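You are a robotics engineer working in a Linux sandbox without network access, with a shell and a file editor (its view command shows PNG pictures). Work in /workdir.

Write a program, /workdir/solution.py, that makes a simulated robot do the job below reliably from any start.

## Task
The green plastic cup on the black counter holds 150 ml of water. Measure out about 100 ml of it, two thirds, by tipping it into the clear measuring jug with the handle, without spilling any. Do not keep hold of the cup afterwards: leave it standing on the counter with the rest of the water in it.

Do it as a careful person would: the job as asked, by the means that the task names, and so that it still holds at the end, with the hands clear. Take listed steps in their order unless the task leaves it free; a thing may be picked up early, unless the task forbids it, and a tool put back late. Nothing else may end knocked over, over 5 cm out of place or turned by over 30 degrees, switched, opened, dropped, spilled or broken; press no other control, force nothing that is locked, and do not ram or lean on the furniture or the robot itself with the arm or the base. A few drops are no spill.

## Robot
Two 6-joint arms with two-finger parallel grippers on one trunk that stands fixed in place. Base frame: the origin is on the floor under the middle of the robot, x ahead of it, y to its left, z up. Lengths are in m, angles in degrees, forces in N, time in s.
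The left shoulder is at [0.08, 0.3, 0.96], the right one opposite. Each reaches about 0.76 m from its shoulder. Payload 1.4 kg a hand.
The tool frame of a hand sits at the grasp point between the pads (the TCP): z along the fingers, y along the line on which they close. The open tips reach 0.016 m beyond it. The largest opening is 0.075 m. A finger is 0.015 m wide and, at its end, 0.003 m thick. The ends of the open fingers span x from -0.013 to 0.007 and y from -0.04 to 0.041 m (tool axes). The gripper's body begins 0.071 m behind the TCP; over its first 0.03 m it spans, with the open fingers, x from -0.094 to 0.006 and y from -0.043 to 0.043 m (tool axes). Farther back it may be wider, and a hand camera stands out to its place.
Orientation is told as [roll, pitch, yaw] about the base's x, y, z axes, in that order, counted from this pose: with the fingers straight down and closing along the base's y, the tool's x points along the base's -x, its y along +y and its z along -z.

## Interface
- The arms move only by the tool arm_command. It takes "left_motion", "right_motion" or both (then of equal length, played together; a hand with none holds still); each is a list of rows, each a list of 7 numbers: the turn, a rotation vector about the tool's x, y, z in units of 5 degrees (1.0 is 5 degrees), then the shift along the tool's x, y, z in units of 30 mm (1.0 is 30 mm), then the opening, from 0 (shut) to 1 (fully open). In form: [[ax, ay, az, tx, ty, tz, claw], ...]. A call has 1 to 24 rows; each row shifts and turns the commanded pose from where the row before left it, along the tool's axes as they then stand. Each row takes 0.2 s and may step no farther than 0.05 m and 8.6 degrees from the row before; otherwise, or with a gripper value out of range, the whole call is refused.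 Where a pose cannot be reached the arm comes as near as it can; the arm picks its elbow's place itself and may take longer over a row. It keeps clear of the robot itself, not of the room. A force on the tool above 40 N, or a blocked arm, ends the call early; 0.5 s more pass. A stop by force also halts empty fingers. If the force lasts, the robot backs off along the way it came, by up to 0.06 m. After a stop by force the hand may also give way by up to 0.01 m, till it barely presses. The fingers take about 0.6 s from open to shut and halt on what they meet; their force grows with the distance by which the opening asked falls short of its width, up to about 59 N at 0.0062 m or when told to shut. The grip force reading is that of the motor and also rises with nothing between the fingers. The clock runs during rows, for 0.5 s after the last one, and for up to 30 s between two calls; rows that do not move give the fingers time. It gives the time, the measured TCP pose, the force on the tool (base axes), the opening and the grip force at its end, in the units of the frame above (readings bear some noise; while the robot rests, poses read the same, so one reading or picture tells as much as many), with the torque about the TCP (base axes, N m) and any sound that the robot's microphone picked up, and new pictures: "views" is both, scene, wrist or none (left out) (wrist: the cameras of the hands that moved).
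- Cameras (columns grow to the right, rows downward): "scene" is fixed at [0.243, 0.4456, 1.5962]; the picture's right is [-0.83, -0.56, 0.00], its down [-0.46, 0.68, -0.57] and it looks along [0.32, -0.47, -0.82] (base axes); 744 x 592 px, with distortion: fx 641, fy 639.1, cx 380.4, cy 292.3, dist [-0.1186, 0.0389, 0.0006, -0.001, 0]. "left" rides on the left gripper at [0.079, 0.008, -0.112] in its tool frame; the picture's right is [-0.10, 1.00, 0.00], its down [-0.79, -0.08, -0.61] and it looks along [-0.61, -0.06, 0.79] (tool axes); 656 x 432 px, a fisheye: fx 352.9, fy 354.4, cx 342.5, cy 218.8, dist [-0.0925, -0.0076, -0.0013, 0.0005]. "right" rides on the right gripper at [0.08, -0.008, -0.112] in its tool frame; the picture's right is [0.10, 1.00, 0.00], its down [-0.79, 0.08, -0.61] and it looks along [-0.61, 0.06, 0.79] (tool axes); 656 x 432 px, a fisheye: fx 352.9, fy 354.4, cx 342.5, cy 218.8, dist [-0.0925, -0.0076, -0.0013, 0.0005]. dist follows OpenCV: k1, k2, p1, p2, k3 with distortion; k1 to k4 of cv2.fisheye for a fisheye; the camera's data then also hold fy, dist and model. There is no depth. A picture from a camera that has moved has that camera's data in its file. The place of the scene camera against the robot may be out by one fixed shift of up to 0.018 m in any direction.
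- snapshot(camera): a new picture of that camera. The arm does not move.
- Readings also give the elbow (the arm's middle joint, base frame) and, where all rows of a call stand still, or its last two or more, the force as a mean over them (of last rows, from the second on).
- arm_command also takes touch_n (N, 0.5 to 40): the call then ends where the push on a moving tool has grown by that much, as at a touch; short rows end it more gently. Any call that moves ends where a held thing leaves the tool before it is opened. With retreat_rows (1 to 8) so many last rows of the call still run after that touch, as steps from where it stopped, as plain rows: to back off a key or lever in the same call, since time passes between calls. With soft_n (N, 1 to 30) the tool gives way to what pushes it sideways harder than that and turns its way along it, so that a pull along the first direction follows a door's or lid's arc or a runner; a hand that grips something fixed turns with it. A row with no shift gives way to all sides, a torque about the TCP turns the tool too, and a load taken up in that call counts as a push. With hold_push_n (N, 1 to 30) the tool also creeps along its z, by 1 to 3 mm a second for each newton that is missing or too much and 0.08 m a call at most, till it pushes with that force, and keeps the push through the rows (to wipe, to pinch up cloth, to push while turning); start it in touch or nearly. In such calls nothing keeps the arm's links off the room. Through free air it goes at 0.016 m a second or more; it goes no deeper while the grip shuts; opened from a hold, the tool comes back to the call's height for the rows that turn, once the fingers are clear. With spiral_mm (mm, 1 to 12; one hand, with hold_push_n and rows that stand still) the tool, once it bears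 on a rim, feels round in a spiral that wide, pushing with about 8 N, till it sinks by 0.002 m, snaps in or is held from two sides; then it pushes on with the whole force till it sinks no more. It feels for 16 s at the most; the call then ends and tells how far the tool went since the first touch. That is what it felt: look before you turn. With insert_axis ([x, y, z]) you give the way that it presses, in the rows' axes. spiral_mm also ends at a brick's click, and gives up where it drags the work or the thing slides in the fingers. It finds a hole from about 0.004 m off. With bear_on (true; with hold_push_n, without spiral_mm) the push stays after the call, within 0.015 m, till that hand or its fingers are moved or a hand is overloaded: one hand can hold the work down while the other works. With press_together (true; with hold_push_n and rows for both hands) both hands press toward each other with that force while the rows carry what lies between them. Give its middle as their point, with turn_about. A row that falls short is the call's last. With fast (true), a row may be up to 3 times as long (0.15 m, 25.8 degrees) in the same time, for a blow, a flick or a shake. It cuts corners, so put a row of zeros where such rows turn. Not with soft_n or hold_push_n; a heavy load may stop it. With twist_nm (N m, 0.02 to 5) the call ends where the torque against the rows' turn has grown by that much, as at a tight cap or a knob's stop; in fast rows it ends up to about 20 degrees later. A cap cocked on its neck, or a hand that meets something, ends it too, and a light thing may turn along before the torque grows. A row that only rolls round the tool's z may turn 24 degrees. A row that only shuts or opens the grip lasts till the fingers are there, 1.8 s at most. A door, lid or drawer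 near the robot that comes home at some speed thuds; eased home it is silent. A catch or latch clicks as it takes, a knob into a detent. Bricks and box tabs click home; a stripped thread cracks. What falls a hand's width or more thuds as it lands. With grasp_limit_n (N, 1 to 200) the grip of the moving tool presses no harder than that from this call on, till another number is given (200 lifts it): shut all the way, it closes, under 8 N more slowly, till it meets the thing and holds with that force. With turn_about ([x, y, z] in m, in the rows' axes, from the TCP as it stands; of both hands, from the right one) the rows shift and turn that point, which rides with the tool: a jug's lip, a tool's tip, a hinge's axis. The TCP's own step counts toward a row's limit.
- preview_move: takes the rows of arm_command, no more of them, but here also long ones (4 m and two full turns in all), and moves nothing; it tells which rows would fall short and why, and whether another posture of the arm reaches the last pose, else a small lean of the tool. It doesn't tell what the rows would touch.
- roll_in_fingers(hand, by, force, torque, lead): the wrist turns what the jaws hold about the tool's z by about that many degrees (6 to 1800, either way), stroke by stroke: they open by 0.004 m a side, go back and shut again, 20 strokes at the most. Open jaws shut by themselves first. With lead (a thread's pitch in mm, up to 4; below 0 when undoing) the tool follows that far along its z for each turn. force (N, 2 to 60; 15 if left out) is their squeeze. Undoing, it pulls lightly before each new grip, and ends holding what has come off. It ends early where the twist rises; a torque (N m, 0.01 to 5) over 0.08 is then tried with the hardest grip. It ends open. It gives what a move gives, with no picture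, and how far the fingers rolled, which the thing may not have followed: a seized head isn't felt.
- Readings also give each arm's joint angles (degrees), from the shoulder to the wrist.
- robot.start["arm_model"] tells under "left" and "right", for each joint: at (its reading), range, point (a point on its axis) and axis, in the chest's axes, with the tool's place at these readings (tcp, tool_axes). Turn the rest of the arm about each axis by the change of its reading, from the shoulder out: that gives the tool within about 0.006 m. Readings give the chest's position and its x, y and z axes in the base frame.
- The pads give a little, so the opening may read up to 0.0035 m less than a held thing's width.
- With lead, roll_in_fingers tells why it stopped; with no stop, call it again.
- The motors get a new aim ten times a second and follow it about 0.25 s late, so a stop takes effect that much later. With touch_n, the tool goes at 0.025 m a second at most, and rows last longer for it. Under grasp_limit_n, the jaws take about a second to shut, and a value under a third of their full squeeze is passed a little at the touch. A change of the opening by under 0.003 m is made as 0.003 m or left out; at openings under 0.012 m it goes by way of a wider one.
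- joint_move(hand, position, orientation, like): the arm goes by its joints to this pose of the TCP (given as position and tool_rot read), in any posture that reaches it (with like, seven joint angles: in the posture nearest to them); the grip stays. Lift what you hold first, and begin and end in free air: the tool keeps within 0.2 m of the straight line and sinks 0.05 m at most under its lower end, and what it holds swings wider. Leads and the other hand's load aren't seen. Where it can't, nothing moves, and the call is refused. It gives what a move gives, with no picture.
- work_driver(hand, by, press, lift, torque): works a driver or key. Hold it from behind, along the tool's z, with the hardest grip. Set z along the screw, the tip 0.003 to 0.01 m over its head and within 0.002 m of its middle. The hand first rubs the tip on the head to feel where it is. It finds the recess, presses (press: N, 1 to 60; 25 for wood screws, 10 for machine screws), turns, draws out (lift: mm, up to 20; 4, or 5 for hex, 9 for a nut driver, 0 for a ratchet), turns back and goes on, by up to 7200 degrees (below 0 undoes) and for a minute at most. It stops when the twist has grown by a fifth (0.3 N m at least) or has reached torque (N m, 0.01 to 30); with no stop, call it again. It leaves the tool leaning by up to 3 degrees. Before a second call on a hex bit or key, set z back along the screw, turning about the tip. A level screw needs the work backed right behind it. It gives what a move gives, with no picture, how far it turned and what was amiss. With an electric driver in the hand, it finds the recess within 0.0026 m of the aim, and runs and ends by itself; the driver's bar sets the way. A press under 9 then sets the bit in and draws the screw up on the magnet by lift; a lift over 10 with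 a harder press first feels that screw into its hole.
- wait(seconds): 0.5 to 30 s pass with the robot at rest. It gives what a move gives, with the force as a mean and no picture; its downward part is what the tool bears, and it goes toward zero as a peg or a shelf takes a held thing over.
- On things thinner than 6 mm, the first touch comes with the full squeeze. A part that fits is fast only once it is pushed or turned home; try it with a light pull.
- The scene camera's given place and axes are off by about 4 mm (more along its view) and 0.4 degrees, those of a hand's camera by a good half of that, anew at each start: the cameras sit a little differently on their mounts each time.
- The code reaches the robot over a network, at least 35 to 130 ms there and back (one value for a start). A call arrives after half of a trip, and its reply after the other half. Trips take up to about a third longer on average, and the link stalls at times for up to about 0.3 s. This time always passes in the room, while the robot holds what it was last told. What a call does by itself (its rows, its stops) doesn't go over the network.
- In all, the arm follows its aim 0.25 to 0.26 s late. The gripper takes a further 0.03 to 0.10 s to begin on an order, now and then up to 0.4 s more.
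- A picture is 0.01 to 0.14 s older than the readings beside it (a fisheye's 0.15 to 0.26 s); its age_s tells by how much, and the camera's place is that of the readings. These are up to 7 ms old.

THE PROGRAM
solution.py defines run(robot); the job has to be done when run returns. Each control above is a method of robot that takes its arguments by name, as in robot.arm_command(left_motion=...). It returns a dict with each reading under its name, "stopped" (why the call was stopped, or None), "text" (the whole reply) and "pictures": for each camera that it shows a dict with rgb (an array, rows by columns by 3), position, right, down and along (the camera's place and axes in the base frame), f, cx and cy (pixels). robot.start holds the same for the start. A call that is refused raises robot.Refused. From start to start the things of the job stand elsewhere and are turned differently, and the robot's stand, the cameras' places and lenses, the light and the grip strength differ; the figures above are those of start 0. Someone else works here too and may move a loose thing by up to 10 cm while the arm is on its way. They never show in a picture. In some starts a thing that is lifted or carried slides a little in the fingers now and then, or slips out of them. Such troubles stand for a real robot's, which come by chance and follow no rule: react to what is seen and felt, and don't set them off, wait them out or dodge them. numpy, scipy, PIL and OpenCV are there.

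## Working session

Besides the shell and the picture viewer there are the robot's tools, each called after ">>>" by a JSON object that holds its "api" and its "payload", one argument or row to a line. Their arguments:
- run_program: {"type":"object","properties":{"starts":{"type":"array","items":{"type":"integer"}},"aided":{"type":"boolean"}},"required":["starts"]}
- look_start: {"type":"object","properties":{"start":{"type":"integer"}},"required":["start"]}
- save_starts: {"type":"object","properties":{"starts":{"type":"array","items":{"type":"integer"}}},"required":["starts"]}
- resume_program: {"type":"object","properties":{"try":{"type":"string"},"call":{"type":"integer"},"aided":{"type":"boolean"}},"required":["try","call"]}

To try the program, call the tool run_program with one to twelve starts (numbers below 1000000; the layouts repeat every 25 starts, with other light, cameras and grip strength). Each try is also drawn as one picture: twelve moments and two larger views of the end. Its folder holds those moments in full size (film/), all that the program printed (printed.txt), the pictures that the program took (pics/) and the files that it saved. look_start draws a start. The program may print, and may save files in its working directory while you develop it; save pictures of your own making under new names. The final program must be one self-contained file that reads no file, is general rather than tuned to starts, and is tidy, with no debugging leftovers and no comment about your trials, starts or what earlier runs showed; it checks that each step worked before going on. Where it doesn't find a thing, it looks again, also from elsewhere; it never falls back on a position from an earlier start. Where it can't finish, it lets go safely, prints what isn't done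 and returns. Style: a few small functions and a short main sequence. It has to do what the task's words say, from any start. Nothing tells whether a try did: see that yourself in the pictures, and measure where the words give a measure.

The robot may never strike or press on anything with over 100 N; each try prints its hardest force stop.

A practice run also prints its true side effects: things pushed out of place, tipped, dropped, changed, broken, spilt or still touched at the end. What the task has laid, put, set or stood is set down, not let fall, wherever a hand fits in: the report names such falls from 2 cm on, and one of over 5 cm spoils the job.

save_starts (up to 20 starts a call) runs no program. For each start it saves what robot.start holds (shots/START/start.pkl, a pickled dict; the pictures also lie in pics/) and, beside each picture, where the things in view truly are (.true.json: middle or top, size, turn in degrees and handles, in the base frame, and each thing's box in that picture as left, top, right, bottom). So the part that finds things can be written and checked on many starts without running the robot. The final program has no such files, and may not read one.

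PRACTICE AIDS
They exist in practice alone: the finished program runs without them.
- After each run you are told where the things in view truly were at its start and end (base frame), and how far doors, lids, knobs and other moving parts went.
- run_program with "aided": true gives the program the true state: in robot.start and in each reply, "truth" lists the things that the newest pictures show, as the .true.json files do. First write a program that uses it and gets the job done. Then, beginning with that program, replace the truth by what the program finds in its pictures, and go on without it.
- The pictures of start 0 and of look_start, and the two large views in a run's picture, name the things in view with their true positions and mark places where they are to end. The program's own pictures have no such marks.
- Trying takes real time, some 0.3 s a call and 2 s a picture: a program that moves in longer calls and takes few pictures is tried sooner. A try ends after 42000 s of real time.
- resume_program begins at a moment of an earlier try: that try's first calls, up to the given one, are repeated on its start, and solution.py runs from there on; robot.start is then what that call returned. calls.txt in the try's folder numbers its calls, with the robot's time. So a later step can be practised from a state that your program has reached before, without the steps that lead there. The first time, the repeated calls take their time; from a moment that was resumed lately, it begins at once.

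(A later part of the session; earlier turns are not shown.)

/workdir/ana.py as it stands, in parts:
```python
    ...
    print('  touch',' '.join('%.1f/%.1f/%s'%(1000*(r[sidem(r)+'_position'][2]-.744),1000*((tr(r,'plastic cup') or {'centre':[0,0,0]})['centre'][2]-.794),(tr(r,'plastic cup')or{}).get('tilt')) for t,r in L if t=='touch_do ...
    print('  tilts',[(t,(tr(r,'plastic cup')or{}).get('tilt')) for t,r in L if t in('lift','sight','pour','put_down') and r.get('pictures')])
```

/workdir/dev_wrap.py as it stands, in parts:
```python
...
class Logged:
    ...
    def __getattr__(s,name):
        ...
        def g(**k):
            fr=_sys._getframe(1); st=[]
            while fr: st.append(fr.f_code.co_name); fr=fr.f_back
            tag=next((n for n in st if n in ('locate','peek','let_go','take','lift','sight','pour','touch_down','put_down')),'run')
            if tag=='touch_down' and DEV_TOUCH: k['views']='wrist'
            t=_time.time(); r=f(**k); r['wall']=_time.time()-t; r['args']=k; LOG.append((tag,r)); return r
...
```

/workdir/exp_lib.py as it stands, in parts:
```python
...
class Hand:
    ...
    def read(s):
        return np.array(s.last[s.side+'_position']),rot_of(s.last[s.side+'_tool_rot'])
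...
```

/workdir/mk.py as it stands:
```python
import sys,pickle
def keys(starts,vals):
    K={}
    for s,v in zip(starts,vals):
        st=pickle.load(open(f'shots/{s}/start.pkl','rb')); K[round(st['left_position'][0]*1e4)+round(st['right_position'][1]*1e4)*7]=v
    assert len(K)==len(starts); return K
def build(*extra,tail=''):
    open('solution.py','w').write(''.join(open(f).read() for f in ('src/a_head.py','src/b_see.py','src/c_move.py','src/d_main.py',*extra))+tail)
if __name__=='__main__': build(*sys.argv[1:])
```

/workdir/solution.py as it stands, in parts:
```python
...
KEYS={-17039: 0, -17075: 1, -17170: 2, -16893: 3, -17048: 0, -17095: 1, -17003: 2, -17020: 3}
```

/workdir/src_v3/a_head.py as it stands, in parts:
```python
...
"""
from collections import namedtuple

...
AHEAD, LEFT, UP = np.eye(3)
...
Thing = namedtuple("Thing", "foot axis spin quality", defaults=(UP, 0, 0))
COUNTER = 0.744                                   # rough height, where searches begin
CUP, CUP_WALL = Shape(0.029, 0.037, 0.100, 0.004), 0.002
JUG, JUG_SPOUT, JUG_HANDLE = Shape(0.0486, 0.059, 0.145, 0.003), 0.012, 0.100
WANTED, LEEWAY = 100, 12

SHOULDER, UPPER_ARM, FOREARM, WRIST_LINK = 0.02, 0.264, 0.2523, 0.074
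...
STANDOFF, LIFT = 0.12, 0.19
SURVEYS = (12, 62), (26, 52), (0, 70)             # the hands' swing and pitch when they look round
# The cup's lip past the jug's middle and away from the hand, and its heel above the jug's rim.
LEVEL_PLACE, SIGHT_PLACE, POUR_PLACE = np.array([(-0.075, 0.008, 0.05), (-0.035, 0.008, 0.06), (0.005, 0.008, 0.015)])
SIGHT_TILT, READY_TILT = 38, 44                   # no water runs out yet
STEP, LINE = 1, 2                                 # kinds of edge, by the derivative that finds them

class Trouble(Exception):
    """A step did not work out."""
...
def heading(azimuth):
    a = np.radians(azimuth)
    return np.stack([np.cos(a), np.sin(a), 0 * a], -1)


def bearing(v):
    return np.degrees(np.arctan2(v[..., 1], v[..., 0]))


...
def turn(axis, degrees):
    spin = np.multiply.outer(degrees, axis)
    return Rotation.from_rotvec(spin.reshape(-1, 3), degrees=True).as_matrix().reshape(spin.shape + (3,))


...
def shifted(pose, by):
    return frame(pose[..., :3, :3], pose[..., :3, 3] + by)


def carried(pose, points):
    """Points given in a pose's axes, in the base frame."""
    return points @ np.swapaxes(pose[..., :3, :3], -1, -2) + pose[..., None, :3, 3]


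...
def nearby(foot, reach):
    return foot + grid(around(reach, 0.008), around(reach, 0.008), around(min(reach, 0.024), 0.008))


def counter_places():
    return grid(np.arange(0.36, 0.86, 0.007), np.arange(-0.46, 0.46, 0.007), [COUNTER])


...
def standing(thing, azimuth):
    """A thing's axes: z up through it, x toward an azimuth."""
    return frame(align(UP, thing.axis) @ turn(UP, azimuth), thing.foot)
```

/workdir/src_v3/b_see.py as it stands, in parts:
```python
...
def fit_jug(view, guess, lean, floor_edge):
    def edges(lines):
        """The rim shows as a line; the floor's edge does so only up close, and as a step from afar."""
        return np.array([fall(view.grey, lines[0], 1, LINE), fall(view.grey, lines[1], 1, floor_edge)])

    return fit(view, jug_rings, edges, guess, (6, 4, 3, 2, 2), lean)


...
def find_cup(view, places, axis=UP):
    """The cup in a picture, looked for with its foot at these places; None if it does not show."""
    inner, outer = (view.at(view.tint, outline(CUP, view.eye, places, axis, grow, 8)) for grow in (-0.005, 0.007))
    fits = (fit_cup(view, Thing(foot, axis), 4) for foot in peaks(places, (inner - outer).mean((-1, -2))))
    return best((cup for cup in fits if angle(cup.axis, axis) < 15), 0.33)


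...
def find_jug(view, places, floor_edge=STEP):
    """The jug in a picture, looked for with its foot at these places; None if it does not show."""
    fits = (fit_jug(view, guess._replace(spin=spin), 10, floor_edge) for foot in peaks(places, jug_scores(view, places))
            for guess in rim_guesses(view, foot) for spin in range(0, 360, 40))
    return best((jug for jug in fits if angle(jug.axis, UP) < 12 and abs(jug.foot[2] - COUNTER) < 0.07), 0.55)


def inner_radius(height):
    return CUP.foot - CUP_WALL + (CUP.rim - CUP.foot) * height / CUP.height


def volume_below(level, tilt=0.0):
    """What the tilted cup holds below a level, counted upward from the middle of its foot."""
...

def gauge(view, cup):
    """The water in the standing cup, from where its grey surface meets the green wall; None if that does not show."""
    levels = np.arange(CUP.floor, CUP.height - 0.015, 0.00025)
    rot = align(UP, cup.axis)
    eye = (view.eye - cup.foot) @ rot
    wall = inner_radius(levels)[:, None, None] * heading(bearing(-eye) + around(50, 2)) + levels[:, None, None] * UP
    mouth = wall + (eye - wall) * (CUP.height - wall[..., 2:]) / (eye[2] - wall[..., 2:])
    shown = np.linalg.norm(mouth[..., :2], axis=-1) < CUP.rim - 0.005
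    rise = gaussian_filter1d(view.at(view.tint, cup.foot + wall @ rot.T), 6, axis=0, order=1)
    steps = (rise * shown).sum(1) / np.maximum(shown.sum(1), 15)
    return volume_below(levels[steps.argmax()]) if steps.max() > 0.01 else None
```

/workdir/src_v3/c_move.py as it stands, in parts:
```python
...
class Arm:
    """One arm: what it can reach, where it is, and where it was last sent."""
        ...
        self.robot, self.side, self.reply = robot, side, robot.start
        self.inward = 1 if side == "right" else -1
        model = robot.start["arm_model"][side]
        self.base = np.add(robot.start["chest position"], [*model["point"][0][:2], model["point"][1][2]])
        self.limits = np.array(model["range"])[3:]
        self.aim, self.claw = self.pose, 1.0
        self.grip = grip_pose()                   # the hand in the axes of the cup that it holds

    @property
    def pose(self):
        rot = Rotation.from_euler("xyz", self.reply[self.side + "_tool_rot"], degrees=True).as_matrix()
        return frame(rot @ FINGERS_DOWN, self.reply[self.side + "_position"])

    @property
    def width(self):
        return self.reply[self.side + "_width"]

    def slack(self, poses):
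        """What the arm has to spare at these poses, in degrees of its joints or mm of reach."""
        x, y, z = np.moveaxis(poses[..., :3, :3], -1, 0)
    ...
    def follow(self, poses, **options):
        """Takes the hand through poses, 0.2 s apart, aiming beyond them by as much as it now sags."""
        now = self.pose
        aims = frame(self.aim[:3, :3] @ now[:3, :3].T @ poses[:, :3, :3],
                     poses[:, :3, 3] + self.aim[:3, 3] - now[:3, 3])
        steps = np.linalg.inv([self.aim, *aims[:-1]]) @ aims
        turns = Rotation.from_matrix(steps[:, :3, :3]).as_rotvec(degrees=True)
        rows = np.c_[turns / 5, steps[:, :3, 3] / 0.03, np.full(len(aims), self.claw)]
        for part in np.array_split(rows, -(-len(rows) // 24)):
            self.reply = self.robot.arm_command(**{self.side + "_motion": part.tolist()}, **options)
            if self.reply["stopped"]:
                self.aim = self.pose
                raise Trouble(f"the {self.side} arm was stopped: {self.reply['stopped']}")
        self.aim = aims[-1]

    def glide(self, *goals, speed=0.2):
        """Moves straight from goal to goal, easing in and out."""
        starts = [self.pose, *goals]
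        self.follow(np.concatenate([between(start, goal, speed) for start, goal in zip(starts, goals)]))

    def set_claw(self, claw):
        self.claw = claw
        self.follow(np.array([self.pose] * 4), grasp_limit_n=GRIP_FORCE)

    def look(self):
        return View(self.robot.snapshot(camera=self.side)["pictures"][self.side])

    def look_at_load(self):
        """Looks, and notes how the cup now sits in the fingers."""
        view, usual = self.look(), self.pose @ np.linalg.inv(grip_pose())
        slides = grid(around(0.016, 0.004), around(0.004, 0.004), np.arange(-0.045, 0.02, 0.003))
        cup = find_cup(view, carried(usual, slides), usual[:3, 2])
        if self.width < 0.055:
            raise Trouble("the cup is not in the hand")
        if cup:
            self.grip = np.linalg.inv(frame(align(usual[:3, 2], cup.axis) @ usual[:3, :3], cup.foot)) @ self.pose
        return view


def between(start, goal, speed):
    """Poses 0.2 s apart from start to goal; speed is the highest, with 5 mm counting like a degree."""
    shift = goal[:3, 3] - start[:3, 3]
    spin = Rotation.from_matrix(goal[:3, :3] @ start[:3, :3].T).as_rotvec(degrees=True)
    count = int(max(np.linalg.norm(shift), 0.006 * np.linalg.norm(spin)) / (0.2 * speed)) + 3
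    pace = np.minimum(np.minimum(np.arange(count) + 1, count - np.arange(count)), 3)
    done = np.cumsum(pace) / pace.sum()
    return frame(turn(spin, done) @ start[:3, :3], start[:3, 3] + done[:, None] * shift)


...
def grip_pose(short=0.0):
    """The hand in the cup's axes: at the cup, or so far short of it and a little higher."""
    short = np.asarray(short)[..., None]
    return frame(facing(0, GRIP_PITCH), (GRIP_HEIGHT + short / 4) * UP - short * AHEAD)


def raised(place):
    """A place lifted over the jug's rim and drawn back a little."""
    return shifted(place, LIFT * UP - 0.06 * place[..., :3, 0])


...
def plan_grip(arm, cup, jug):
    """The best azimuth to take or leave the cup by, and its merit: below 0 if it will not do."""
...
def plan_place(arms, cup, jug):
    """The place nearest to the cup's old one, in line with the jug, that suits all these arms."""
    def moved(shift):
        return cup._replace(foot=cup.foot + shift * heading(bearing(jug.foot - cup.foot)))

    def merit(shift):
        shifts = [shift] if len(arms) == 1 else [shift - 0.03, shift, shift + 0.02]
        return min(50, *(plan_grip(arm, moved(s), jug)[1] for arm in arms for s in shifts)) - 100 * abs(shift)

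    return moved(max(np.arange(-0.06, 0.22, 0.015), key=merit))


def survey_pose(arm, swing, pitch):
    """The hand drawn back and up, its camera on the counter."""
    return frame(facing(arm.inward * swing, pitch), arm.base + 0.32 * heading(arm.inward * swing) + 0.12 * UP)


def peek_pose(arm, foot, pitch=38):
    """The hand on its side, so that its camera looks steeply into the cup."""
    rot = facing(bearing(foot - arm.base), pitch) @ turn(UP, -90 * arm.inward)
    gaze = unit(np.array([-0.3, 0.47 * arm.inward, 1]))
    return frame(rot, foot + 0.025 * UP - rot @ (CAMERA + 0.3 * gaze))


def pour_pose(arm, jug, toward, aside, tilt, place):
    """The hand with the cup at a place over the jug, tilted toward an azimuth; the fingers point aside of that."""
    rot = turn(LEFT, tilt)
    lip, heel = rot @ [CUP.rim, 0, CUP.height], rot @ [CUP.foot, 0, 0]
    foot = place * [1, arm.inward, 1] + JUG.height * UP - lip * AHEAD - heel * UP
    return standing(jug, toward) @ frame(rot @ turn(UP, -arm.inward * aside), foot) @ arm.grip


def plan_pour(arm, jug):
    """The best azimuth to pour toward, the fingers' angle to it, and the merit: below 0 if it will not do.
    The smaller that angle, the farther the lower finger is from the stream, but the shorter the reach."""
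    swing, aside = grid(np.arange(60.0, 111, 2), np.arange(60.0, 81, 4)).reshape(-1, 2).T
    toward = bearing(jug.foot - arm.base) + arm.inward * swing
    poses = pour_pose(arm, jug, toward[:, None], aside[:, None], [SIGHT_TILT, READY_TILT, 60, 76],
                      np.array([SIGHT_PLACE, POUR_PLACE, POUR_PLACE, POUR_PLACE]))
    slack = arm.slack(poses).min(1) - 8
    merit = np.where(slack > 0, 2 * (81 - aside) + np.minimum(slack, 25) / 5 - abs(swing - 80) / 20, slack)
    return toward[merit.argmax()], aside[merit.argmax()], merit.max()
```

```bash
cd /workdir && python - <<'E'
import re
def sub(f,a,b,n=1):
    s=open(f).read(); assert s.count(a)>=1,(f,a); assert n==0 or s.count(a)==n,(f,a,s.count(a)); open(f,'w').write(s.replace(a,b))
A,B,C='src/a_head.py','src/b_see.py','src/c_move.py'
sub(A,"WANTED, LEEWAY = 100, 12\n","STATED, WANTED, LEEWAY = 150, 100, 12\n")
sub(A,"""LEVEL_PLACE, SIGHT_PLACE, POUR_PLACE = np.array([(-0.075, 0.008, 0.05), (-0.035, 0.008, 0.06), (0.005, 0.008, 0.015)])
SIGHT_TILT, READY_TILT = 38, 44                   # no water runs out yet
""","""LEVEL_PLACE, SIGHT_PLACE, POUR_PLACE = (-0.075, 0.008, 0.05), (-0.035, 0.008, 0.06), (0.005, 0.008, 0.015)
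SIGHT_MARGIN, READY_MARGIN = 13, 7                # short of the tilt at which the water reaches the lip
OVERSHOOT = 5.5                                   # a brisk pour lags behind the tilt by this much
""")
sub(B,'''def gauge(view, cup):''','''def tilt_holding(water):
    """The steepest tilt at which the cup holds this much."""
    tilts = np.arange(90.0, 0, -1)
    lips = turn(LEFT, tilts) @ [inner_radius(CUP.height), 0, CUP.height]
    return np.interp(water, [volume_below(lip[2], tilt) for lip, tilt in zip(lips, tilts)], tilts)


def gauge(view, cup):''')
sub(C,'''    @property
    def width(self):
        return self.reply[self.side + "_width"]
''','''    @property
    def holding(self):
        return self.claw == 0 and self.reply[self.side + "_width"] > 0.055
''')
sub(C,'''            self.reply = self.robot.arm_command(**{self.side + "_motion": part.tolist()}, **options)
            if self.reply["stopped"]:
                self.aim = self.pose
                raise Trouble(f"the {self.side} arm was stopped: {self.reply['stopped']}")
        self.aim = aims[-1]
''','''            try:
                self.reply = self.robot.arm_command(**{self.side + "_motion": part.tolist()}, **options)
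                hitch = self.reply["stopped"]
            except self.robot.Refused as refusal:
                hitch = refusal
            if hitch:
                self.aim = self.pose
                raise Trouble(f"the {self.side} arm did not finish its move ({hitch})")
        self.aim = aims[-1]
        if self.claw == 0 and not self.holding:
            raise Trouble("the cup is not in the hand")
''')
sub(C,'''        cup = find_cup(view, carried(usual, slides), usual[:3, 2])
        if self.width < 0.055:
            raise Trouble("the cup is not in the hand")
        if cup:
''','''        if cup := find_cup(view, carried(usual, slides), usual[:3, 2]):
''')
sub(C,'''def between(start, goal, speed):
    """Poses 0.2 s apart from start to goal; speed is the highest, with 5 mm counting like a degree."""
    shift = goal[:3, 3] - start[:3, 3]
    spin = Rotation.from_matrix(goal[:3, :3] @ start[:3, :3].T).as_rotvec(degrees=True)
    count = int(max(np.linalg.norm(shift), 0.006 * np.linalg.norm(spin)) / (0.2 * speed)) + 3
''','''def gap(start, goal):
    """The shift and the turn from one pose to another, and the longer of the two, with a degree counting as 6 mm."""
    shift = goal[:3, 3] - start[:3, 3]
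    spin = Rotation.from_matrix(goal[:3, :3] @ start[:3, :3].T).as_rotvec(degrees=True)
    return shift, spin, max(np.linalg.norm(shift), 0.006 * np.linalg.norm(spin))


def between(start, goal, speed):
    """Poses 0.2 s apart from start to goal, no faster than speed."""
    shift, spin, length = gap(start, goal)
    count = int(length / (0.2 * speed)) + 3
''')
sub(C,'''        shifts = [shift] if len(arms) == 1 else [shift - 0.03, shift, shift + 0.02]
        return min(50, *(plan_grip(arm, moved(s), jug)[1] for arm in arms for s in shifts)) - 100 * abs(shift)

    return moved(max(np.arange(-0.06, 0.22, 0.015), key=merit))
''','''        shifts = [shift] if len(arms) == 1 else [shift - 0.03, shift, shift + 0.02]
        return min(50, *(plan_grip(arm, moved(s), jug)[1] for arm in arms for s in shifts)) - 100 * abs(shift)

    room = np.linalg.norm((jug.foot - cup.foot)[:2]) - JUG_HANDLE - CUP.rim
    return moved(max(np.minimum(np.arange(-0.06, 0.22, 0.015), room), key=merit))
''')
sub(C,'''    foot = place * [1, arm.inward, 1] + JUG.height''','''    foot = np.multiply(place, [1, arm.inward, 1]) + JUG.height''')
sub(C,'''    poses = pour_pose(arm, jug, toward[:, None], aside[:, None], [SIGHT_TILT, READY_TILT, 60, 76],
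                      np.array([SIGHT_PLACE, POUR_PLACE, POUR_PLACE, POUR_PLACE]))
''','''    poses = pour_pose(arm, jug, toward[:, None], aside[:, None], [38, 44, 60, 76], [SIGHT_PLACE] + 3 * [POUR_PLACE])
''')
E
cat > src/d_main.py <<'E'


# ---------------------------------------------------------------- the steps

class Job:
    """What is known so far: where the cup and the jug stand, and the water in the cup at first and now."""
    cup = jug = full = water = None

    def enough(self):
        return self.full is not None and self.full - self.water > WANTED - LEEWAY


def grounded(view, thing):
    """A thing set upright on the counter: a hand's camera tells distances better than its own pitch."""
    sight, drop = thing.foot - view.eye, view.eye[2] - COUNTER
    return Thing(view.eye - drop * UP + np.sqrt(max(sight @ sight - drop ** 2, 0)) * heading(bearing(sight)),
                 quality=thing.quality)


def locate(arms, find, name):
    """Where a thing stands. The drawn-back hands look from one place after another till two views agree."""
    sightings = []
    for swing, pitch in SURVEYS:
        for arm in arms:
            arm.glide(survey_pose(arm, swing, pitch))
            view = arm.look()
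            if thing := find(view, counter_places()):
                sightings.append(grounded(view, thing))
        groups = [[b for b in sightings if np.linalg.norm(a.foot - b.foot) < 0.07] for a in sightings]
        alike = max(groups, key=lambda group: sum(thing.quality for thing in group), default=[])
        if len(alike) > 1:
            break
    if not alike:
        raise Trouble(f"the {name} is nowhere to be seen")
    return Thing(np.mean([thing.foot for thing in alike], 0))


def choose(arms, job):
    """The arm that pours best of those that can take the cup, and the other one."""
    def merit(arm):
        gripping = plan_grip(arm, job.cup, job.jug)[1]
        return plan_pour(arm, job.jug)[2] + gripping / 2 if gripping > 0 else -np.inf

    if max(map(merit, arms)) == -np.inf:
        raise Trouble("neither arm can get at the cup")
    return sorted(arms, key=merit, reverse=True)


def peek(arm, job, expected):
    """Finds the cup standing and gauges its water, again from elsewhere if that is not as expected."""
    amounts = []
    for pitch in (38, 32, 42):
        arm.glide(peek_pose(arm, job.cup.foot, pitch))
        view = arm.look()
        cup = find_cup(view, counter_places())
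        if cup and (water := gauge(view, cup)):
            job.cup = grounded(view, cup)
            amounts.append(water)
            if abs(np.median(amounts) - expected) < LEEWAY:
                break
    if not amounts:
        raise Trouble("the water in the cup does not show")
    job.water = np.median(amounts)
    job.full = job.full or job.water


def let_go(arm):
    """Opens the hand and draws it back and up."""
    arm.set_claw(1)
    arm.grip = grip_pose()
    back = shifted(arm.pose, STANDOFF * (UP / 4 - heading(bearing(arm.pose[:3, 2]))))
    arm.glide(back, shifted(back, LIFT * UP), speed=0.15)


def take(arm, job):
    """Closes in on the cup, looking again before each step, and grips it."""
    azimuth, _ = plan_grip(arm, job.cup, job.jug)
    standoff = standing(job.cup, azimuth) @ grip_pose(STANDOFF)
    arm.glide(shifted(standoff, LIFT * UP), standoff)
    try:
        for short, play in ((0.06, 0.05), (0.03, 0.02), (0.004, 0.012)):
            cup = find_cup(arm.look(), nearby(job.cup.foot, play), job.cup.axis)
            if cup is None or np.linalg.norm(cup.foot - job.cup.foot) > play:
                raise Trouble("the cup is no longer where it was")
            job.cup = cup._replace(spin=azimuth)
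            arm.glide(standing(cup, azimuth) @ grip_pose(short), speed=0.1)
        arm.set_claw(0)
    except Trouble:
        let_go(arm)
        raise


def lift(arm, job):
    """Lifts the cup higher than the jug and sets it upright."""
    place = raised(standing(job.cup, job.cup.spin))
    arm.glide(shifted(arm.pose, 0.05 * UP), place @ arm.grip, speed=0.15)
    arm.look_at_load()
    arm.glide(place @ arm.grip)


def way_to_pour(arm, job):
    toward, aside, merit = plan_pour(arm, job.jug)
    if merit < 0:
        raise Trouble(f"the {arm.side} arm does not reach over the jug")
    return lambda tilt, place: pour_pose(arm, job.jug, toward, aside, tilt, place)


def sight(arm, other, job):
    """Brings the tilted cup beside the jug, where the hand's camera sees both, and finds the jug anew."""
    for _ in range(3):
        pose, before = way_to_pour(arm, job), job.jug.foot
        arm.glide(pose(0, LEVEL_PLACE), pose(tilt_holding(job.full) - SIGHT_MARGIN, SIGHT_PLACE))
        jug = find_jug(arm.look_at_load(), nearby(before, 0.12), LINE)
        job.jug = jug or locate([other], find_jug, "jug")
        if jug and np.linalg.norm((jug.foot - before)[:2]) < 0.05:
            return
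    raise Trouble("the jug does not show beside the cup")


def pour(arm, job):
    """Sets the cup's lip over the jug till the camera confirms it, then tips the cup briskly and rights it."""
    pose = way_to_pour(arm, job)
    ready, peak = tilt_holding(job.full) - READY_MARGIN, tilt_holding(job.full - WANTED) + OVERSHOOT
    tilts = np.r_[np.linspace(ready, peak, 9)[1:], peak, peak, np.arange(peak - 8, ready - 15, -8)]
    for _ in range(4):
        arm.glide(pose(ready - 8, POUR_PLACE), pose(ready, POUR_PLACE), speed=0.1)
        jug = fit_jug(arm.look_at_load(), job.jug, 1, LINE)
        if jug.quality < 0.35:
            raise Trouble("the jug is no longer under the cup")
        job.jug = jug
        if gap(arm.pose, pose(ready, POUR_PLACE))[2] < 0.018:
            arm.follow(pose(tilts, POUR_PLACE))
            arm.glide(pose(0, LEVEL_PLACE), speed=0.15)
            return
    raise Trouble("the cup does not come to rest over the jug")


def touch_down(arm):
    """Lowers the hand in small steps until it stays behind its aim, as the counter bears the cup."""
    lags = []
    for _ in range(20):
        arm.follow(np.array([shifted(arm.pose, -0.004 * UP)]))
        lags.append(arm.pose[2, 3] - arm.aim[2, 3])
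        if lags[-1] > min(lags) + 0.005:
            return
    raise Trouble("the cup did not meet the counter")


def put_down(arm, other, job):
    """Stands the cup on the counter and lets go; where the other arm reaches it, if that one has to pour."""
    takers = [arm] if plan_pour(arm, job.jug)[2] > 0 else [arm, other]
    job.cup = plan_place(takers, job.cup, job.jug)
    place = standing(job.cup, plan_grip(arm, job.cup, job.jug)[0])
    for _ in range(3):
        try:
            arm.glide(raised(place) @ arm.grip)
            arm.glide(shifted(place, 0.09 * UP) @ arm.grip, speed=0.15)
            arm.look_at_load()
            arm.glide(shifted(place, 0.018 * UP) @ arm.grip, speed=0.1)
            touch_down(arm)
            break
        except Trouble as trouble:
            print(f"While putting the cup down: {trouble}.")
            if not arm.holding:
                break
    let_go(arm)


def attempt(arms, job):
    job.cup, job.jug = locate(arms, find_cup, "cup"), locate(arms, find_jug, "jug")
    arm, other = choose(arms, job)
    peek(arm, job, job.water or STATED)
    if job.enough():
        return
    take(arm, job)
    try:
        lift(arm, job)
        sight(arm, other, job)
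        pour(arm, job)
    finally:
        put_down(arm, other, job)
    peek(arm, job, job.full - WANTED)


def report(job):
    if job.full is None:
        return "Not done: nothing was poured."
    verdict = "Done" if abs(job.full - job.water - WANTED) < LEEWAY else "Not done as asked"
    return f"{verdict}: the cup held {job.full:.0f} ml and was last seen standing with {job.water:.0f} ml."


def run(robot):
    arms, job = [Arm(robot, side) for side in ("right", "left")], Job()
    for _ in range(5):
        try:
            attempt(arms, job)
        except Trouble as trouble:
            print(f"Setback: {trouble}.")
        if job.enough():
            break
    for arm in arms:
        with suppress(Trouble):
            arm.glide(survey_pose(arm, *SURVEYS[0]))
    print(report(job))
E
sed -i 's/^from collections import namedtuple$/from collections import namedtuple\nfrom contextlib import suppress/' src/a_head.py
python mk.py && python - <<'E'
exec(open('/workdir/solution.py').read())
print(tilt_holding(151),tilt_holding(51),tilt_holding(-5),tilt_holding(400))
E
awk 'length>120{print FILENAME": "FNR": "length}' solution.py; wc -l solution.py; tail -c 200 src/c_move.py | od -c | tail -3
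```

```text
50.739818581119565 69.7820122981422 90.0 1.0
701 solution.py
0000260   r   g   m   a   x   (   )   ]   ,       m   e   r   i   t   .
0000300   m   a   x   (   )  \n  \n  \n
0000310
```

```bash
cd /workdir && python - <<'E'
def sub(f,a,b,n=1):
    s=open(f).read(); assert s.count(a)>=1,(f,a); assert n==0 or s.count(a)==n,(f,a,s.count(a)); open(f,'w').write(s.replace(a,b))
D='src/d_main.py'
s=open(D).read().lstrip('\n'); open(D,'w').write(s)
i=s.index('def pour(arm, job):'); j=s.index('def touch_down')
s=s[:i]+'''def line_up(arm, job, pose, tilt):
    """Sets the tilted cup's lip over the jug, till the hand's camera confirms it."""
    for _ in range(4):
        arm.glide(pose(tilt - 8), pose(tilt), speed=0.1)
        jug = fit_jug(arm.look_at_load(), job.jug, 1, LINE)
        if jug.quality < 0.35:
            raise Trouble("the jug is no longer under the cup")
        job.jug = jug
        if gap(arm.pose, pose(tilt))[2] < 0.018:
            return
    raise Trouble("the cup does not come to rest over the jug")


def pour(arm, job):
    """Tips the cup briskly over the jug, as far as leaves the right amount in it, and rights it."""
    pose = way_to_pour(arm, job)
    ready, peak = tilt_holding(job.full) - READY_MARGIN, tilt_holding(job.full - WANTED) + OVERSHOOT
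    line_up(arm, job, pose, ready)
    try:
        arm.follow(pose(np.r_[np.linspace(ready, peak, 9)[1:], peak, peak, np.arange(peak - 8, ready - 8, -8)]))
    finally:
        arm.glide(pose(ready - 8), pose(0, LEVEL_PLACE), speed=0.15)


'''+s[j:]
open(D,'w').write(s)
sub(D,'''def way_to_pour(arm, job):
''','''def way_to_pour(arm, job):
    """The hand's pose for each tilt and place of the cup; it follows what is learnt of the jug and the grip."""
''')
sub(D,"lambda tilt, place: pour_pose","lambda tilt, place=POUR_PLACE: pour_pose")
sub('dev_wrap.py',"'sight','pour',","'sight','line_up','pour',")
E
cat > exp6.py <<'E'

DEV_TOUCH=False
_run2=run; _pour=pour; FIRST=[None]
def run(robot):
    FIRST[0]=KEYS.get(round(robot.start['left_position'][0]*1e4)+round(robot.start['right_position'][1]*1e4)*7); _run2(robot)
def pour(arm,job):
    global OVERSHOOT
    OVERSHOOT=5.5 if FIRST[0] is None else FIRST[0]; FIRST[0]=None; print('overshoot',OVERSHOOT); _pour(arm,job)
E
python - <<'E'
from mk import *
build('dev_wrap.py','exp6.py',tail=f'KEYS={keys([9,6],[2.0,1.0])}\n')
E
python -m pyflakes solution.py 2>&1 | head; python -c "import ast;ast.parse(open('solution.py').read())"
```

```text
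python3.13: No module named pyflakes
```

>>> {"api": "run_program", "payload": {
  "starts": [1,4,7,18,24,34,6,9],
  "aided": true
}}

```text
start 1: the program ran to its end; ended at 149 s after 80 calls; force stops 0; side effects: none; picture: runs/011_start1/film.png
truly, at the start (base frame, m): plastic cup middle [0.683, -0.119, 0.794], turned -67.0 degrees; measuring jug middle [0.57, 0.197, 0.816], turned 95.0 degrees; spare pump head middle [0.822, 0.349, 0.895], slid to -0.0 (shut 0.0, open 0.011); spare pump middle [0.83, 0.35, 0.813], turned -82.0 degrees; clear spare bottle middle [0.83, 0.35, 0.805], turned -82.0 degrees
truly, at the end (base frame, m): plastic cup middle [0.657, -0.015, 0.794], turned -51.0 degrees; measuring jug middle [0.57, 0.197, 0.816], turned 96.0 degrees
truly, parts that move: spare pump head slides from 0 (shut) to 11 (open) mm: -0 at the start, -0 to -0 on the way, -0 at the end; top vanity unit drawer slides from 0 (shut) to 415 (open) mm: 0 at the start, 0 to 0 on the way, 0 at the end; left cleaning cupboard door turns from 0 (shut) to 108 (open) degrees: 0 at the start, 0 to 0 on the way, 0 at the end; second vanity unit drawer slides from 0 (shut) to 415 (open) mm: 0 at the start, 0 to 0 on the way, 0 at the end
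Setback: the right arm does not reach over the jug.
overshoot 5.5
Done: the cup held 151 ml and was last seen standing with 53 ml.

start 4: the program ran to its end; ended at 100 s after 47 calls; force stops 0; side effects: none; picture: runs/011_start4/film.png
truly, at the start (base frame, m): plastic cup middle [0.625, -0.272, 0.794], turned 173.0 degrees; measuring jug middle [0.577, 0.116, 0.816], turned 173.0 degrees; spare pump head middle [0.772, 0.349, 0.895], slid to -0.0 (shut 0.0, open 0.011); spare pump middle [0.78, 0.35, 0.813], turned -82.0 degrees; clear spare bottle middle [0.78, 0.35, 0.805], turned -82.0 degrees; sponge middle [0.78, -0.24, 0.76]; top vanity unit drawer middle [0.708, 0.165, 0.632], slid to 0.0 (shut 0.0, open 0.415); scrubbing brush middle [0.827, -0.35, 0.786], turned 5.0 degrees
truly, at the end (base frame, m): plastic cup middle [0.631, -0.277, 0.794], turned 172.0 degrees; measuring jug middle [0.577, 0.116, 0.816], turned 173.0 degrees
truly, parts that move: spare pump head slides from 0 (shut) to 11 (open) mm: -0 at the start, -0 to -0 on the way, -0 at the end; top vanity unit drawer slides from 0 (shut) to 415 (open) mm: 0 at the start, 0 to 0 on the way, 0 at the end; left cleaning cupboard door turns from 0 (shut) to 108 (open) degrees: 0 at the start, 0 to 0 on the way, 0 at the end
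overshoot 5.5
Done: the cup held 152 ml and was last seen standing with 53 ml.

start 7: the program ran to its end; ended at 90 s after 44 calls; force stops 0; side effects: none; picture: runs/011_start7/film.png
truly, at the start (base frame, m): plastic cup middle [0.602, -0.214, 0.794], turned 162.0 degrees; measuring jug middle [0.616, 0.066, 0.816], turned 84.0 degrees; spare pump head middle [0.722, 0.349, 0.895], slid to -0.0 (shut 0.0, open 0.011); spare pump middle [0.73, 0.35, 0.813], turned -82.0 degrees; clear spare bottle middle [0.73, 0.35, 0.805], turned -82.0 degrees; sponge middle [0.73, -0.24, 0.76]; scrubbing brush middle [0.777, -0.35, 0.786], turned 5.0 degrees; funnel middle [0.75, 0.12, 0.783], turned 70.0 degrees; toothbrush middle [0.77, -0.14, 0.752], turned -10.0 degrees; tumbler middle [0.74, -0.04, 0.79], turned -90.0 degrees; blue refill cap middle [0.84, 0.25, 0.91], turned -98.0 degrees
truly, at the end (base frame, m): plastic cup middle [0.611, -0.215, 0.794], turned 159.0 degrees; measuring jug middle [0.616, 0.066, 0.816], turned 84.0 degrees; spare pump head middle [0.722, 0.349, 0.895], slid to -0.0 (shut 0.0, open 0.011); spare pump middle [0.73, 0.35, 0.813], turned -82.0 degrees
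truly, parts that move: spare pump head slides from 0 (shut) to 11 (open) mm: -0 at the start, -0 to -0 on the way, -0 at the end; left cleaning cupboard door turns from 0 (shut) to 108 (open) degrees: 0 at the start, 0 to 0 on the way, 0 at the end; top vanity unit drawer slides from 0 (shut) to 415 (open) mm: 0 at the start, 0 to 0 on the way, 0 at the end
overshoot 5.5
Done: the cup held 151 ml and was last seen standing with 50 ml.

start 18: the program ran to its end; ended at 89 s after 46 calls; force stops 0; side effects: none; picture: runs/011_start18/film.png
truly, at the start (base frame, m): plastic cup middle [0.645, -0.171, 0.794], turned -105.0 degrees; measuring jug middle [0.623, -0.007, 0.816], turned 74.0 degrees; spare pump head middle [0.772, 0.299, 0.895], slid to -0.0 (shut 0.0, open 0.011); spare pump middle [0.78, 0.3, 0.813], turned -82.0 degrees; clear spare bottle middle [0.78, 0.3, 0.805], turned -82.0 degrees; sponge middle [0.78, -0.29, 0.76]; toothbrush middle [0.82, -0.19, 0.752], turned -10.0 degrees; top vanity unit drawer middle [0.708, 0.115, 0.632], slid to 0.0 (shut 0.0, open 0.415); scrubbing brush middle [0.827, -0.4, 0.786], turned 5.0 degrees
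truly, at the end (base frame, m): plastic cup middle [0.649, -0.171, 0.794], turned -104.0 degrees; measuring jug middle [0.623, -0.007, 0.816], turned 74.0 degrees
truly, parts that move: spare pump head slides from 0 (shut) to 11 (open) mm: -0 at the start, -0 to -0 on the way, -0 at the end; top vanity unit drawer slides from 0 (shut) to 415 (open) mm: 0 at the start, 0 to 0 on the way, 0 at the end; left cleaning cupboard door turns from 0 (shut) to 108 (open) degrees: 0 at the start, 0 to 0 on the way, 0 at the end; second vanity unit drawer slides from 0 (shut) to 415 (open) mm: 0 at the start, 0 to 0 on the way, 0 at the end
overshoot 5.5
Done: the cup held 151 ml and was last seen standing with 49 ml.

start 24: the program ran to its end; ended at 89 s after 44 calls; force stops 0; side effects: none; picture: runs/011_start24/film.png
truly, at the start (base frame, m): plastic cup middle [0.563, -0.189, 0.794], turned -52.0 degrees; measuring jug middle [0.485, 0.001, 0.816], turned -49.0 degrees; spare pump head middle [0.722, 0.349, 0.895], slid to -0.0 (shut 0.0, open 0.011); spare pump middle [0.73, 0.35, 0.813], turned -82.0 degrees; clear spare bottle middle [0.73, 0.35, 0.805], turned -82.0 degrees; sponge middle [0.73, -0.24, 0.76]; scrubbing brush middle [0.777, -0.35, 0.786], turned 5.0 degrees; funnel middle [0.75, 0.12, 0.783], turned 70.0 degrees; toothbrush middle [0.77, -0.14, 0.752], turned -10.0 degrees; tumbler middle [0.74, -0.04, 0.79], turned -90.0 degrees; blue refill cap middle [0.84, 0.25, 0.91], turned -98.0 degrees
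truly, at the end (base frame, m): plastic cup middle [0.57, -0.19, 0.794], turned -61.0 degrees; measuring jug middle [0.485, 0.001, 0.816], turned -49.0 degrees; spare pump head middle [0.722, 0.349, 0.895], slid to -0.0 (shut 0.0, open 0.011); spare pump middle [0.73, 0.35, 0.813], turned -82.0 degrees
truly, parts that move: spare pump head slides from 0 (shut) to 11 (open) mm: -0 at the start, -0 to -0 on the way, -0 at the end; left cleaning cupboard door turns from 0 (shut) to 108 (open) degrees: 0 at the start, 0 to 0 on the way, 0 at the end
overshoot 5.5
Done: the cup held 151 ml and was last seen standing with 49 ml.

start 34: the program ran to its end; ended at 94 s after 44 calls; force stops 0; side effects: none; picture: runs/011_start34/film.png
truly, at the start (base frame, m): plastic cup middle [0.573, -0.135, 0.794], turned -87.0 degrees; measuring jug middle [0.523, 0.175, 0.816], turned 96.0 degrees; spare pump head middle [0.722, 0.349, 0.895], slid to -0.0 (shut 0.0, open 0.011); spare pump middle [0.73, 0.35, 0.813], turned -82.0 degrees; clear spare bottle middle [0.73, 0.35, 0.805], turned -82.0 degrees; sponge middle [0.73, -0.24, 0.76]; scrubbing brush middle [0.777, -0.35, 0.786], turned 5.0 degrees; funnel middle [0.75, 0.12, 0.783], turned 70.0 degrees; toothbrush middle [0.77, -0.14, 0.752], turned -10.0 degrees; tumbler middle [0.74, -0.04, 0.79], turned -90.0 degrees; blue refill cap middle [0.84, 0.25, 0.91], turned -98.0 degrees
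truly, at the end (base frame, m): plastic cup middle [0.579, -0.136, 0.794], turned -91.0 degrees; measuring jug middle [0.523, 0.175, 0.816], turned 96.0 degrees; spare pump head middle [0.722, 0.349, 0.895], slid to -0.0 (shut 0.0, open 0.011); spare pump middle [0.73, 0.35, 0.813], turned -82.0 degrees
truly, parts that move: spare pump head slides from 0 (shut) to 11 (open) mm: -0 at the start, -0 to -0 on the way, -0 at the end; second vanity unit drawer slides from 0 (shut) to 415 (open) mm: 0 at the start, 0 to 0 on the way, 0 at the end; left cleaning cupboard door turns from 0 (shut) to 108 (open) degrees: 0 at the start, 0 to 0 on the way, 0 at the end
overshoot 5.5
Done: the cup held 151 ml and was last seen standing with 56 ml.

start 6: the program ran to its end; ended at 182 s after 93 calls; force stops 0; side effects: none; picture: runs/011_start6/film.png
truly, at the start (base frame, m): plastic cup middle [0.639, -0.203, 0.794], turned 22.0 degrees; measuring jug middle [0.633, 0.015, 0.816], turned 74.0 degrees; spare pump head middle [0.772, 0.349, 0.895], slid to -0.0 (shut 0.0, open 0.011); spare pump middle [0.78, 0.35, 0.813], turned -82.0 degrees; clear spare bottle middle [0.78, 0.35, 0.805], turned -82.0 degrees; sponge middle [0.78, -0.24, 0.76]; top vanity unit drawer middle [0.708, 0.165, 0.632], slid to 0.0 (shut 0.0, open 0.415); scrubbing brush middle [0.827, -0.35, 0.786], turned 5.0 degrees
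truly, at the end (base frame, m): plastic cup middle [0.648, -0.202, 0.794], turned 25.0 degrees; measuring jug middle [0.633, 0.015, 0.816], turned 74.0 degrees
truly, parts that move: spare pump head slides from 0 (shut) to 11 (open) mm: -0 at the start, -0 to -0 on the way, -0 at the end; top vanity unit drawer slides from 0 (shut) to 415 (open) mm: 0 at the start, 0 to 0 on the way, 0 at the end; left cleaning cupboard door turns from 0 (shut) to 108 (open) degrees: 0 at the start, 0 to 0 on the way, 0 at the end
overshoot 1.0
overshoot 5.5
Done: the cup held 151 ml and was last seen standing with 50 ml.

start 9: the program ran to its end; ended at 181 s after 91 calls; force stops 0; side effects: none; picture: runs/011_start9/film.png
truly, at the start (base frame, m): plastic cup middle [0.573, -0.135, 0.794], turned -87.0 degrees; measuring jug middle [0.523, 0.175, 0.816], turned 96.0 degrees; spare pump head middle [0.722, 0.349, 0.895], slid to -0.0 (shut 0.0, open 0.011); spare pump middle [0.73, 0.35, 0.813], turned -82.0 degrees; clear spare bottle middle [0.73, 0.35, 0.805], turned -82.0 degrees; sponge middle [0.73, -0.24, 0.76]; scrubbing brush middle [0.777, -0.35, 0.786], turned 5.0 degrees; funnel middle [0.75, 0.12, 0.783], turned 70.0 degrees; toothbrush middle [0.77, -0.14, 0.752], turned -10.0 degrees; tumbler middle [0.74, -0.04, 0.79], turned -90.0 degrees; blue refill cap middle [0.84, 0.25, 0.91], turned -98.0 degrees
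truly, at the end (base frame, m): plastic cup middle [0.585, -0.14, 0.794], turned -95.0 degrees; measuring jug middle [0.523, 0.175, 0.816], turned 96.0 degrees; spare pump head middle [0.722, 0.349, 0.895], slid to -0.0 (shut 0.0, open 0.011); spare pump middle [0.73, 0.35, 0.813], turned -82.0 degrees
truly, parts that move: spare pump head slides from 0 (shut) to 11 (open) mm: -0 at the start, -0 to -0 on the way, -0 at the end; second vanity unit drawer slides from 0 (shut) to 415 (open) mm: 0 at the start, 0 to 0 on the way, 0 at the end; left cleaning cupboard door turns from 0 (shut) to 108 (open) degrees: 0 at the start, 0 to 0 on the way, 0 at the end
overshoot 2.0
overshoot 5.5
Done: the cup held 151 ml and was last seen standing with 52 ml.
```

```bash
cd /workdir && sed -i "s/t in('lift','sight','pour','put_down')/t in('lift','sight','line_up','put_down')/; /print('  touch'/d" ana.py && python ana.py '011*' 2>&1 | sed 's/np.float64//g; s/locate:/L/g; s/take:cup=/t/g; s/put_down:cup/pd/g' | cut -c1-600
```

```text
== 011/1 wall 1729
  Lcup=0.97 Lcup=0.84 Ljug=0.76 Ljug=0.7 peek:cup=0.97 t0.76 t0.82 t0.77 lift:cup=0.56 pd=0.48 Lcup=0.94 Lcup=0.89 Ljug=0.77 Ljug=0.7 peek:cup=0.75 t0.81 t0.81 t0.84 lift:cup=0.56 sight:cup=0.48 sight:jug=0.82 line_up:cup=0.5 pd=0.47 peek:cup=0.76
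  gauge [(150.8), (151.6), (53.1)] plan [-94, 60, 47]
  tilts [('lift', 3), ('put_down', 4), ('lift', 6), ('sight', 37), ('line_up', 45), ('put_down', 4)]
== 011/4 wall 1559
  Lcup=0.9 Lcup=0.89 Ljug=0.71 Ljug=None Ljug=0.68 Ljug=0.59 peek:cup=0.93 t0.86 t0.73 t0.76 lift:cup=0.57 sight:cup=0.64 sight:jug=0.89 line_up:cup=0.6 pd=0.59 peek:cup=0.92
  gauge [(151.6), (53.1)] plan [117, 72, 19]
  tilts [('lift', 4), ('sight', 41), ('line_up', 44), ('put_down', 1)]
== 011/6 wall 3037
  Lcup=0.9 Lcup=0.82 Ljug=0.67 Ljug=0.68 peek:cup=0.92 t0.85 t0.78 t0.8 lift:cup=0.51 sight:cup=0.6 sight:jug=0.82 line_up:cup=0.61 pd=0.54 peek:cup=0.82 peek:cup=0.86 peek:cup=0.86 Lcup=0.88 Lcup=0.91 Ljug=None Ljug=0.56 Ljug=0.58 Ljug=0.69 peek:cup=0.91 t0.86 t0.65 t0.77 lift:cup=0.53 sight:cup=0.56 sight:jug=0.75 line_up:cup=0.64 pd=0.53 peek:cup=0.9
  gauge [(150.8), (76.1), (76.8), (76.1), (76.1), (49.9)] plan [106, 60, 46]
  tilts [('lift', 3), ('sight', 37), ('line_up', 44), ('put_down', 2), ('lift', 4), ('sight', 36), ('line_up', 43), ('put_down', 1)]
== 011/7 wall 1630
  Lcup=0.84 Lcup=0.85 Ljug=0.66 Ljug=0.69 peek:cup=0.88 t0.82 t0.7 t0.75 lift:cup=0.6 sight:cup=0.43 sight:jug=0.79 line_up:cup=0.64 pd=0.47 peek:cup=0.83
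  gauge [(150.8), (49.9)] plan [109, 60, 42]
  tilts [('lift', 4), ('sight', 39), ('line_up', 45), ('put_down', 2)]
== 011/9 wall 2903
  Lcup=0.97 Lcup=0.85 Ljug=0.76 Ljug=0.68 peek:cup=0.8 t0.8 t0.73 t0.71 lift:cup=0.52 sight:cup=0.48 sight:jug=0.81 line_up:cup=0.48 pd=0.44 peek:cup=0.83 peek:cup=0.86 peek:cup=0.82 Lcup=0.98 Lcup=0.88 Ljug=0.63 Ljug=0.6 peek:cup=0.86 t0.86 t0.77 t0.77 lift:cup=0.5 sight:cup=0.5 sight:jug=0.65 line_up:cup=0.5 pd=0.45 peek:cup=0.83
  gauge [(150.8), (74.7), (75.4), (75.4), (74.7), (52.5)] plan [-96, 60, 47]
  tilts [('lift', 2), ('sight', 33), ('line_up', 43), ('put_down', 1), ('lift', 3), ('sight', 33), ('line_up', 43), ('put_down', 1)]
== 011/18 wall 1672
  Lcup=0.95 Lcup=0.67 Ljug=0.6 Ljug=0.68 peek:cup=0.84 t0.86 t0.8 t0.8 lift:cup=0.65 sight:cup=0.61 sight:jug=0.74 line_up:cup=0.69 line_up:cup=0.66 pd=0.66 peek:cup=0.92
  gauge [(150.8), (49.2)] plan [107, 60, 47]
  tilts [('lift', 4), ('sight', 41), ('line_up', 45), ('line_up', 42), ('put_down', 1)]
== 011/24 wall 1628
  Lcup=0.92 Lcup=0.75 Ljug=0.8 Ljug=0.78 peek:cup=0.91 t0.78 t0.74 t0.89 lift:cup=0.57 sight:cup=0.89 sight:jug=0.81 line_up:cup=0.71 pd=0.76 peek:cup=0.86
  gauge [(150.8), (49.2)] plan [119, 60, 47]
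  tilts [('lift', 2), ('sight', 42), ('line_up', 45), ('put_down', 1)]
== 011/34 wall 778
  Lcup=0.97 Lcup=0.91 Ljug=0.75 Ljug=0.69 peek:cup=0.81 t0.8 t0.7 t0.8 lift:cup=0.47 sight:cup=0.51 sight:jug=0.82 line_up:cup=0.46 pd=0.43 peek:cup=0.83
  gauge [(150.8), (55.8)] plan [-95, 60, 47]
  tilts [('lift', 3), ('sight', 33), ('line_up', 44), ('put_down', 1)]
```

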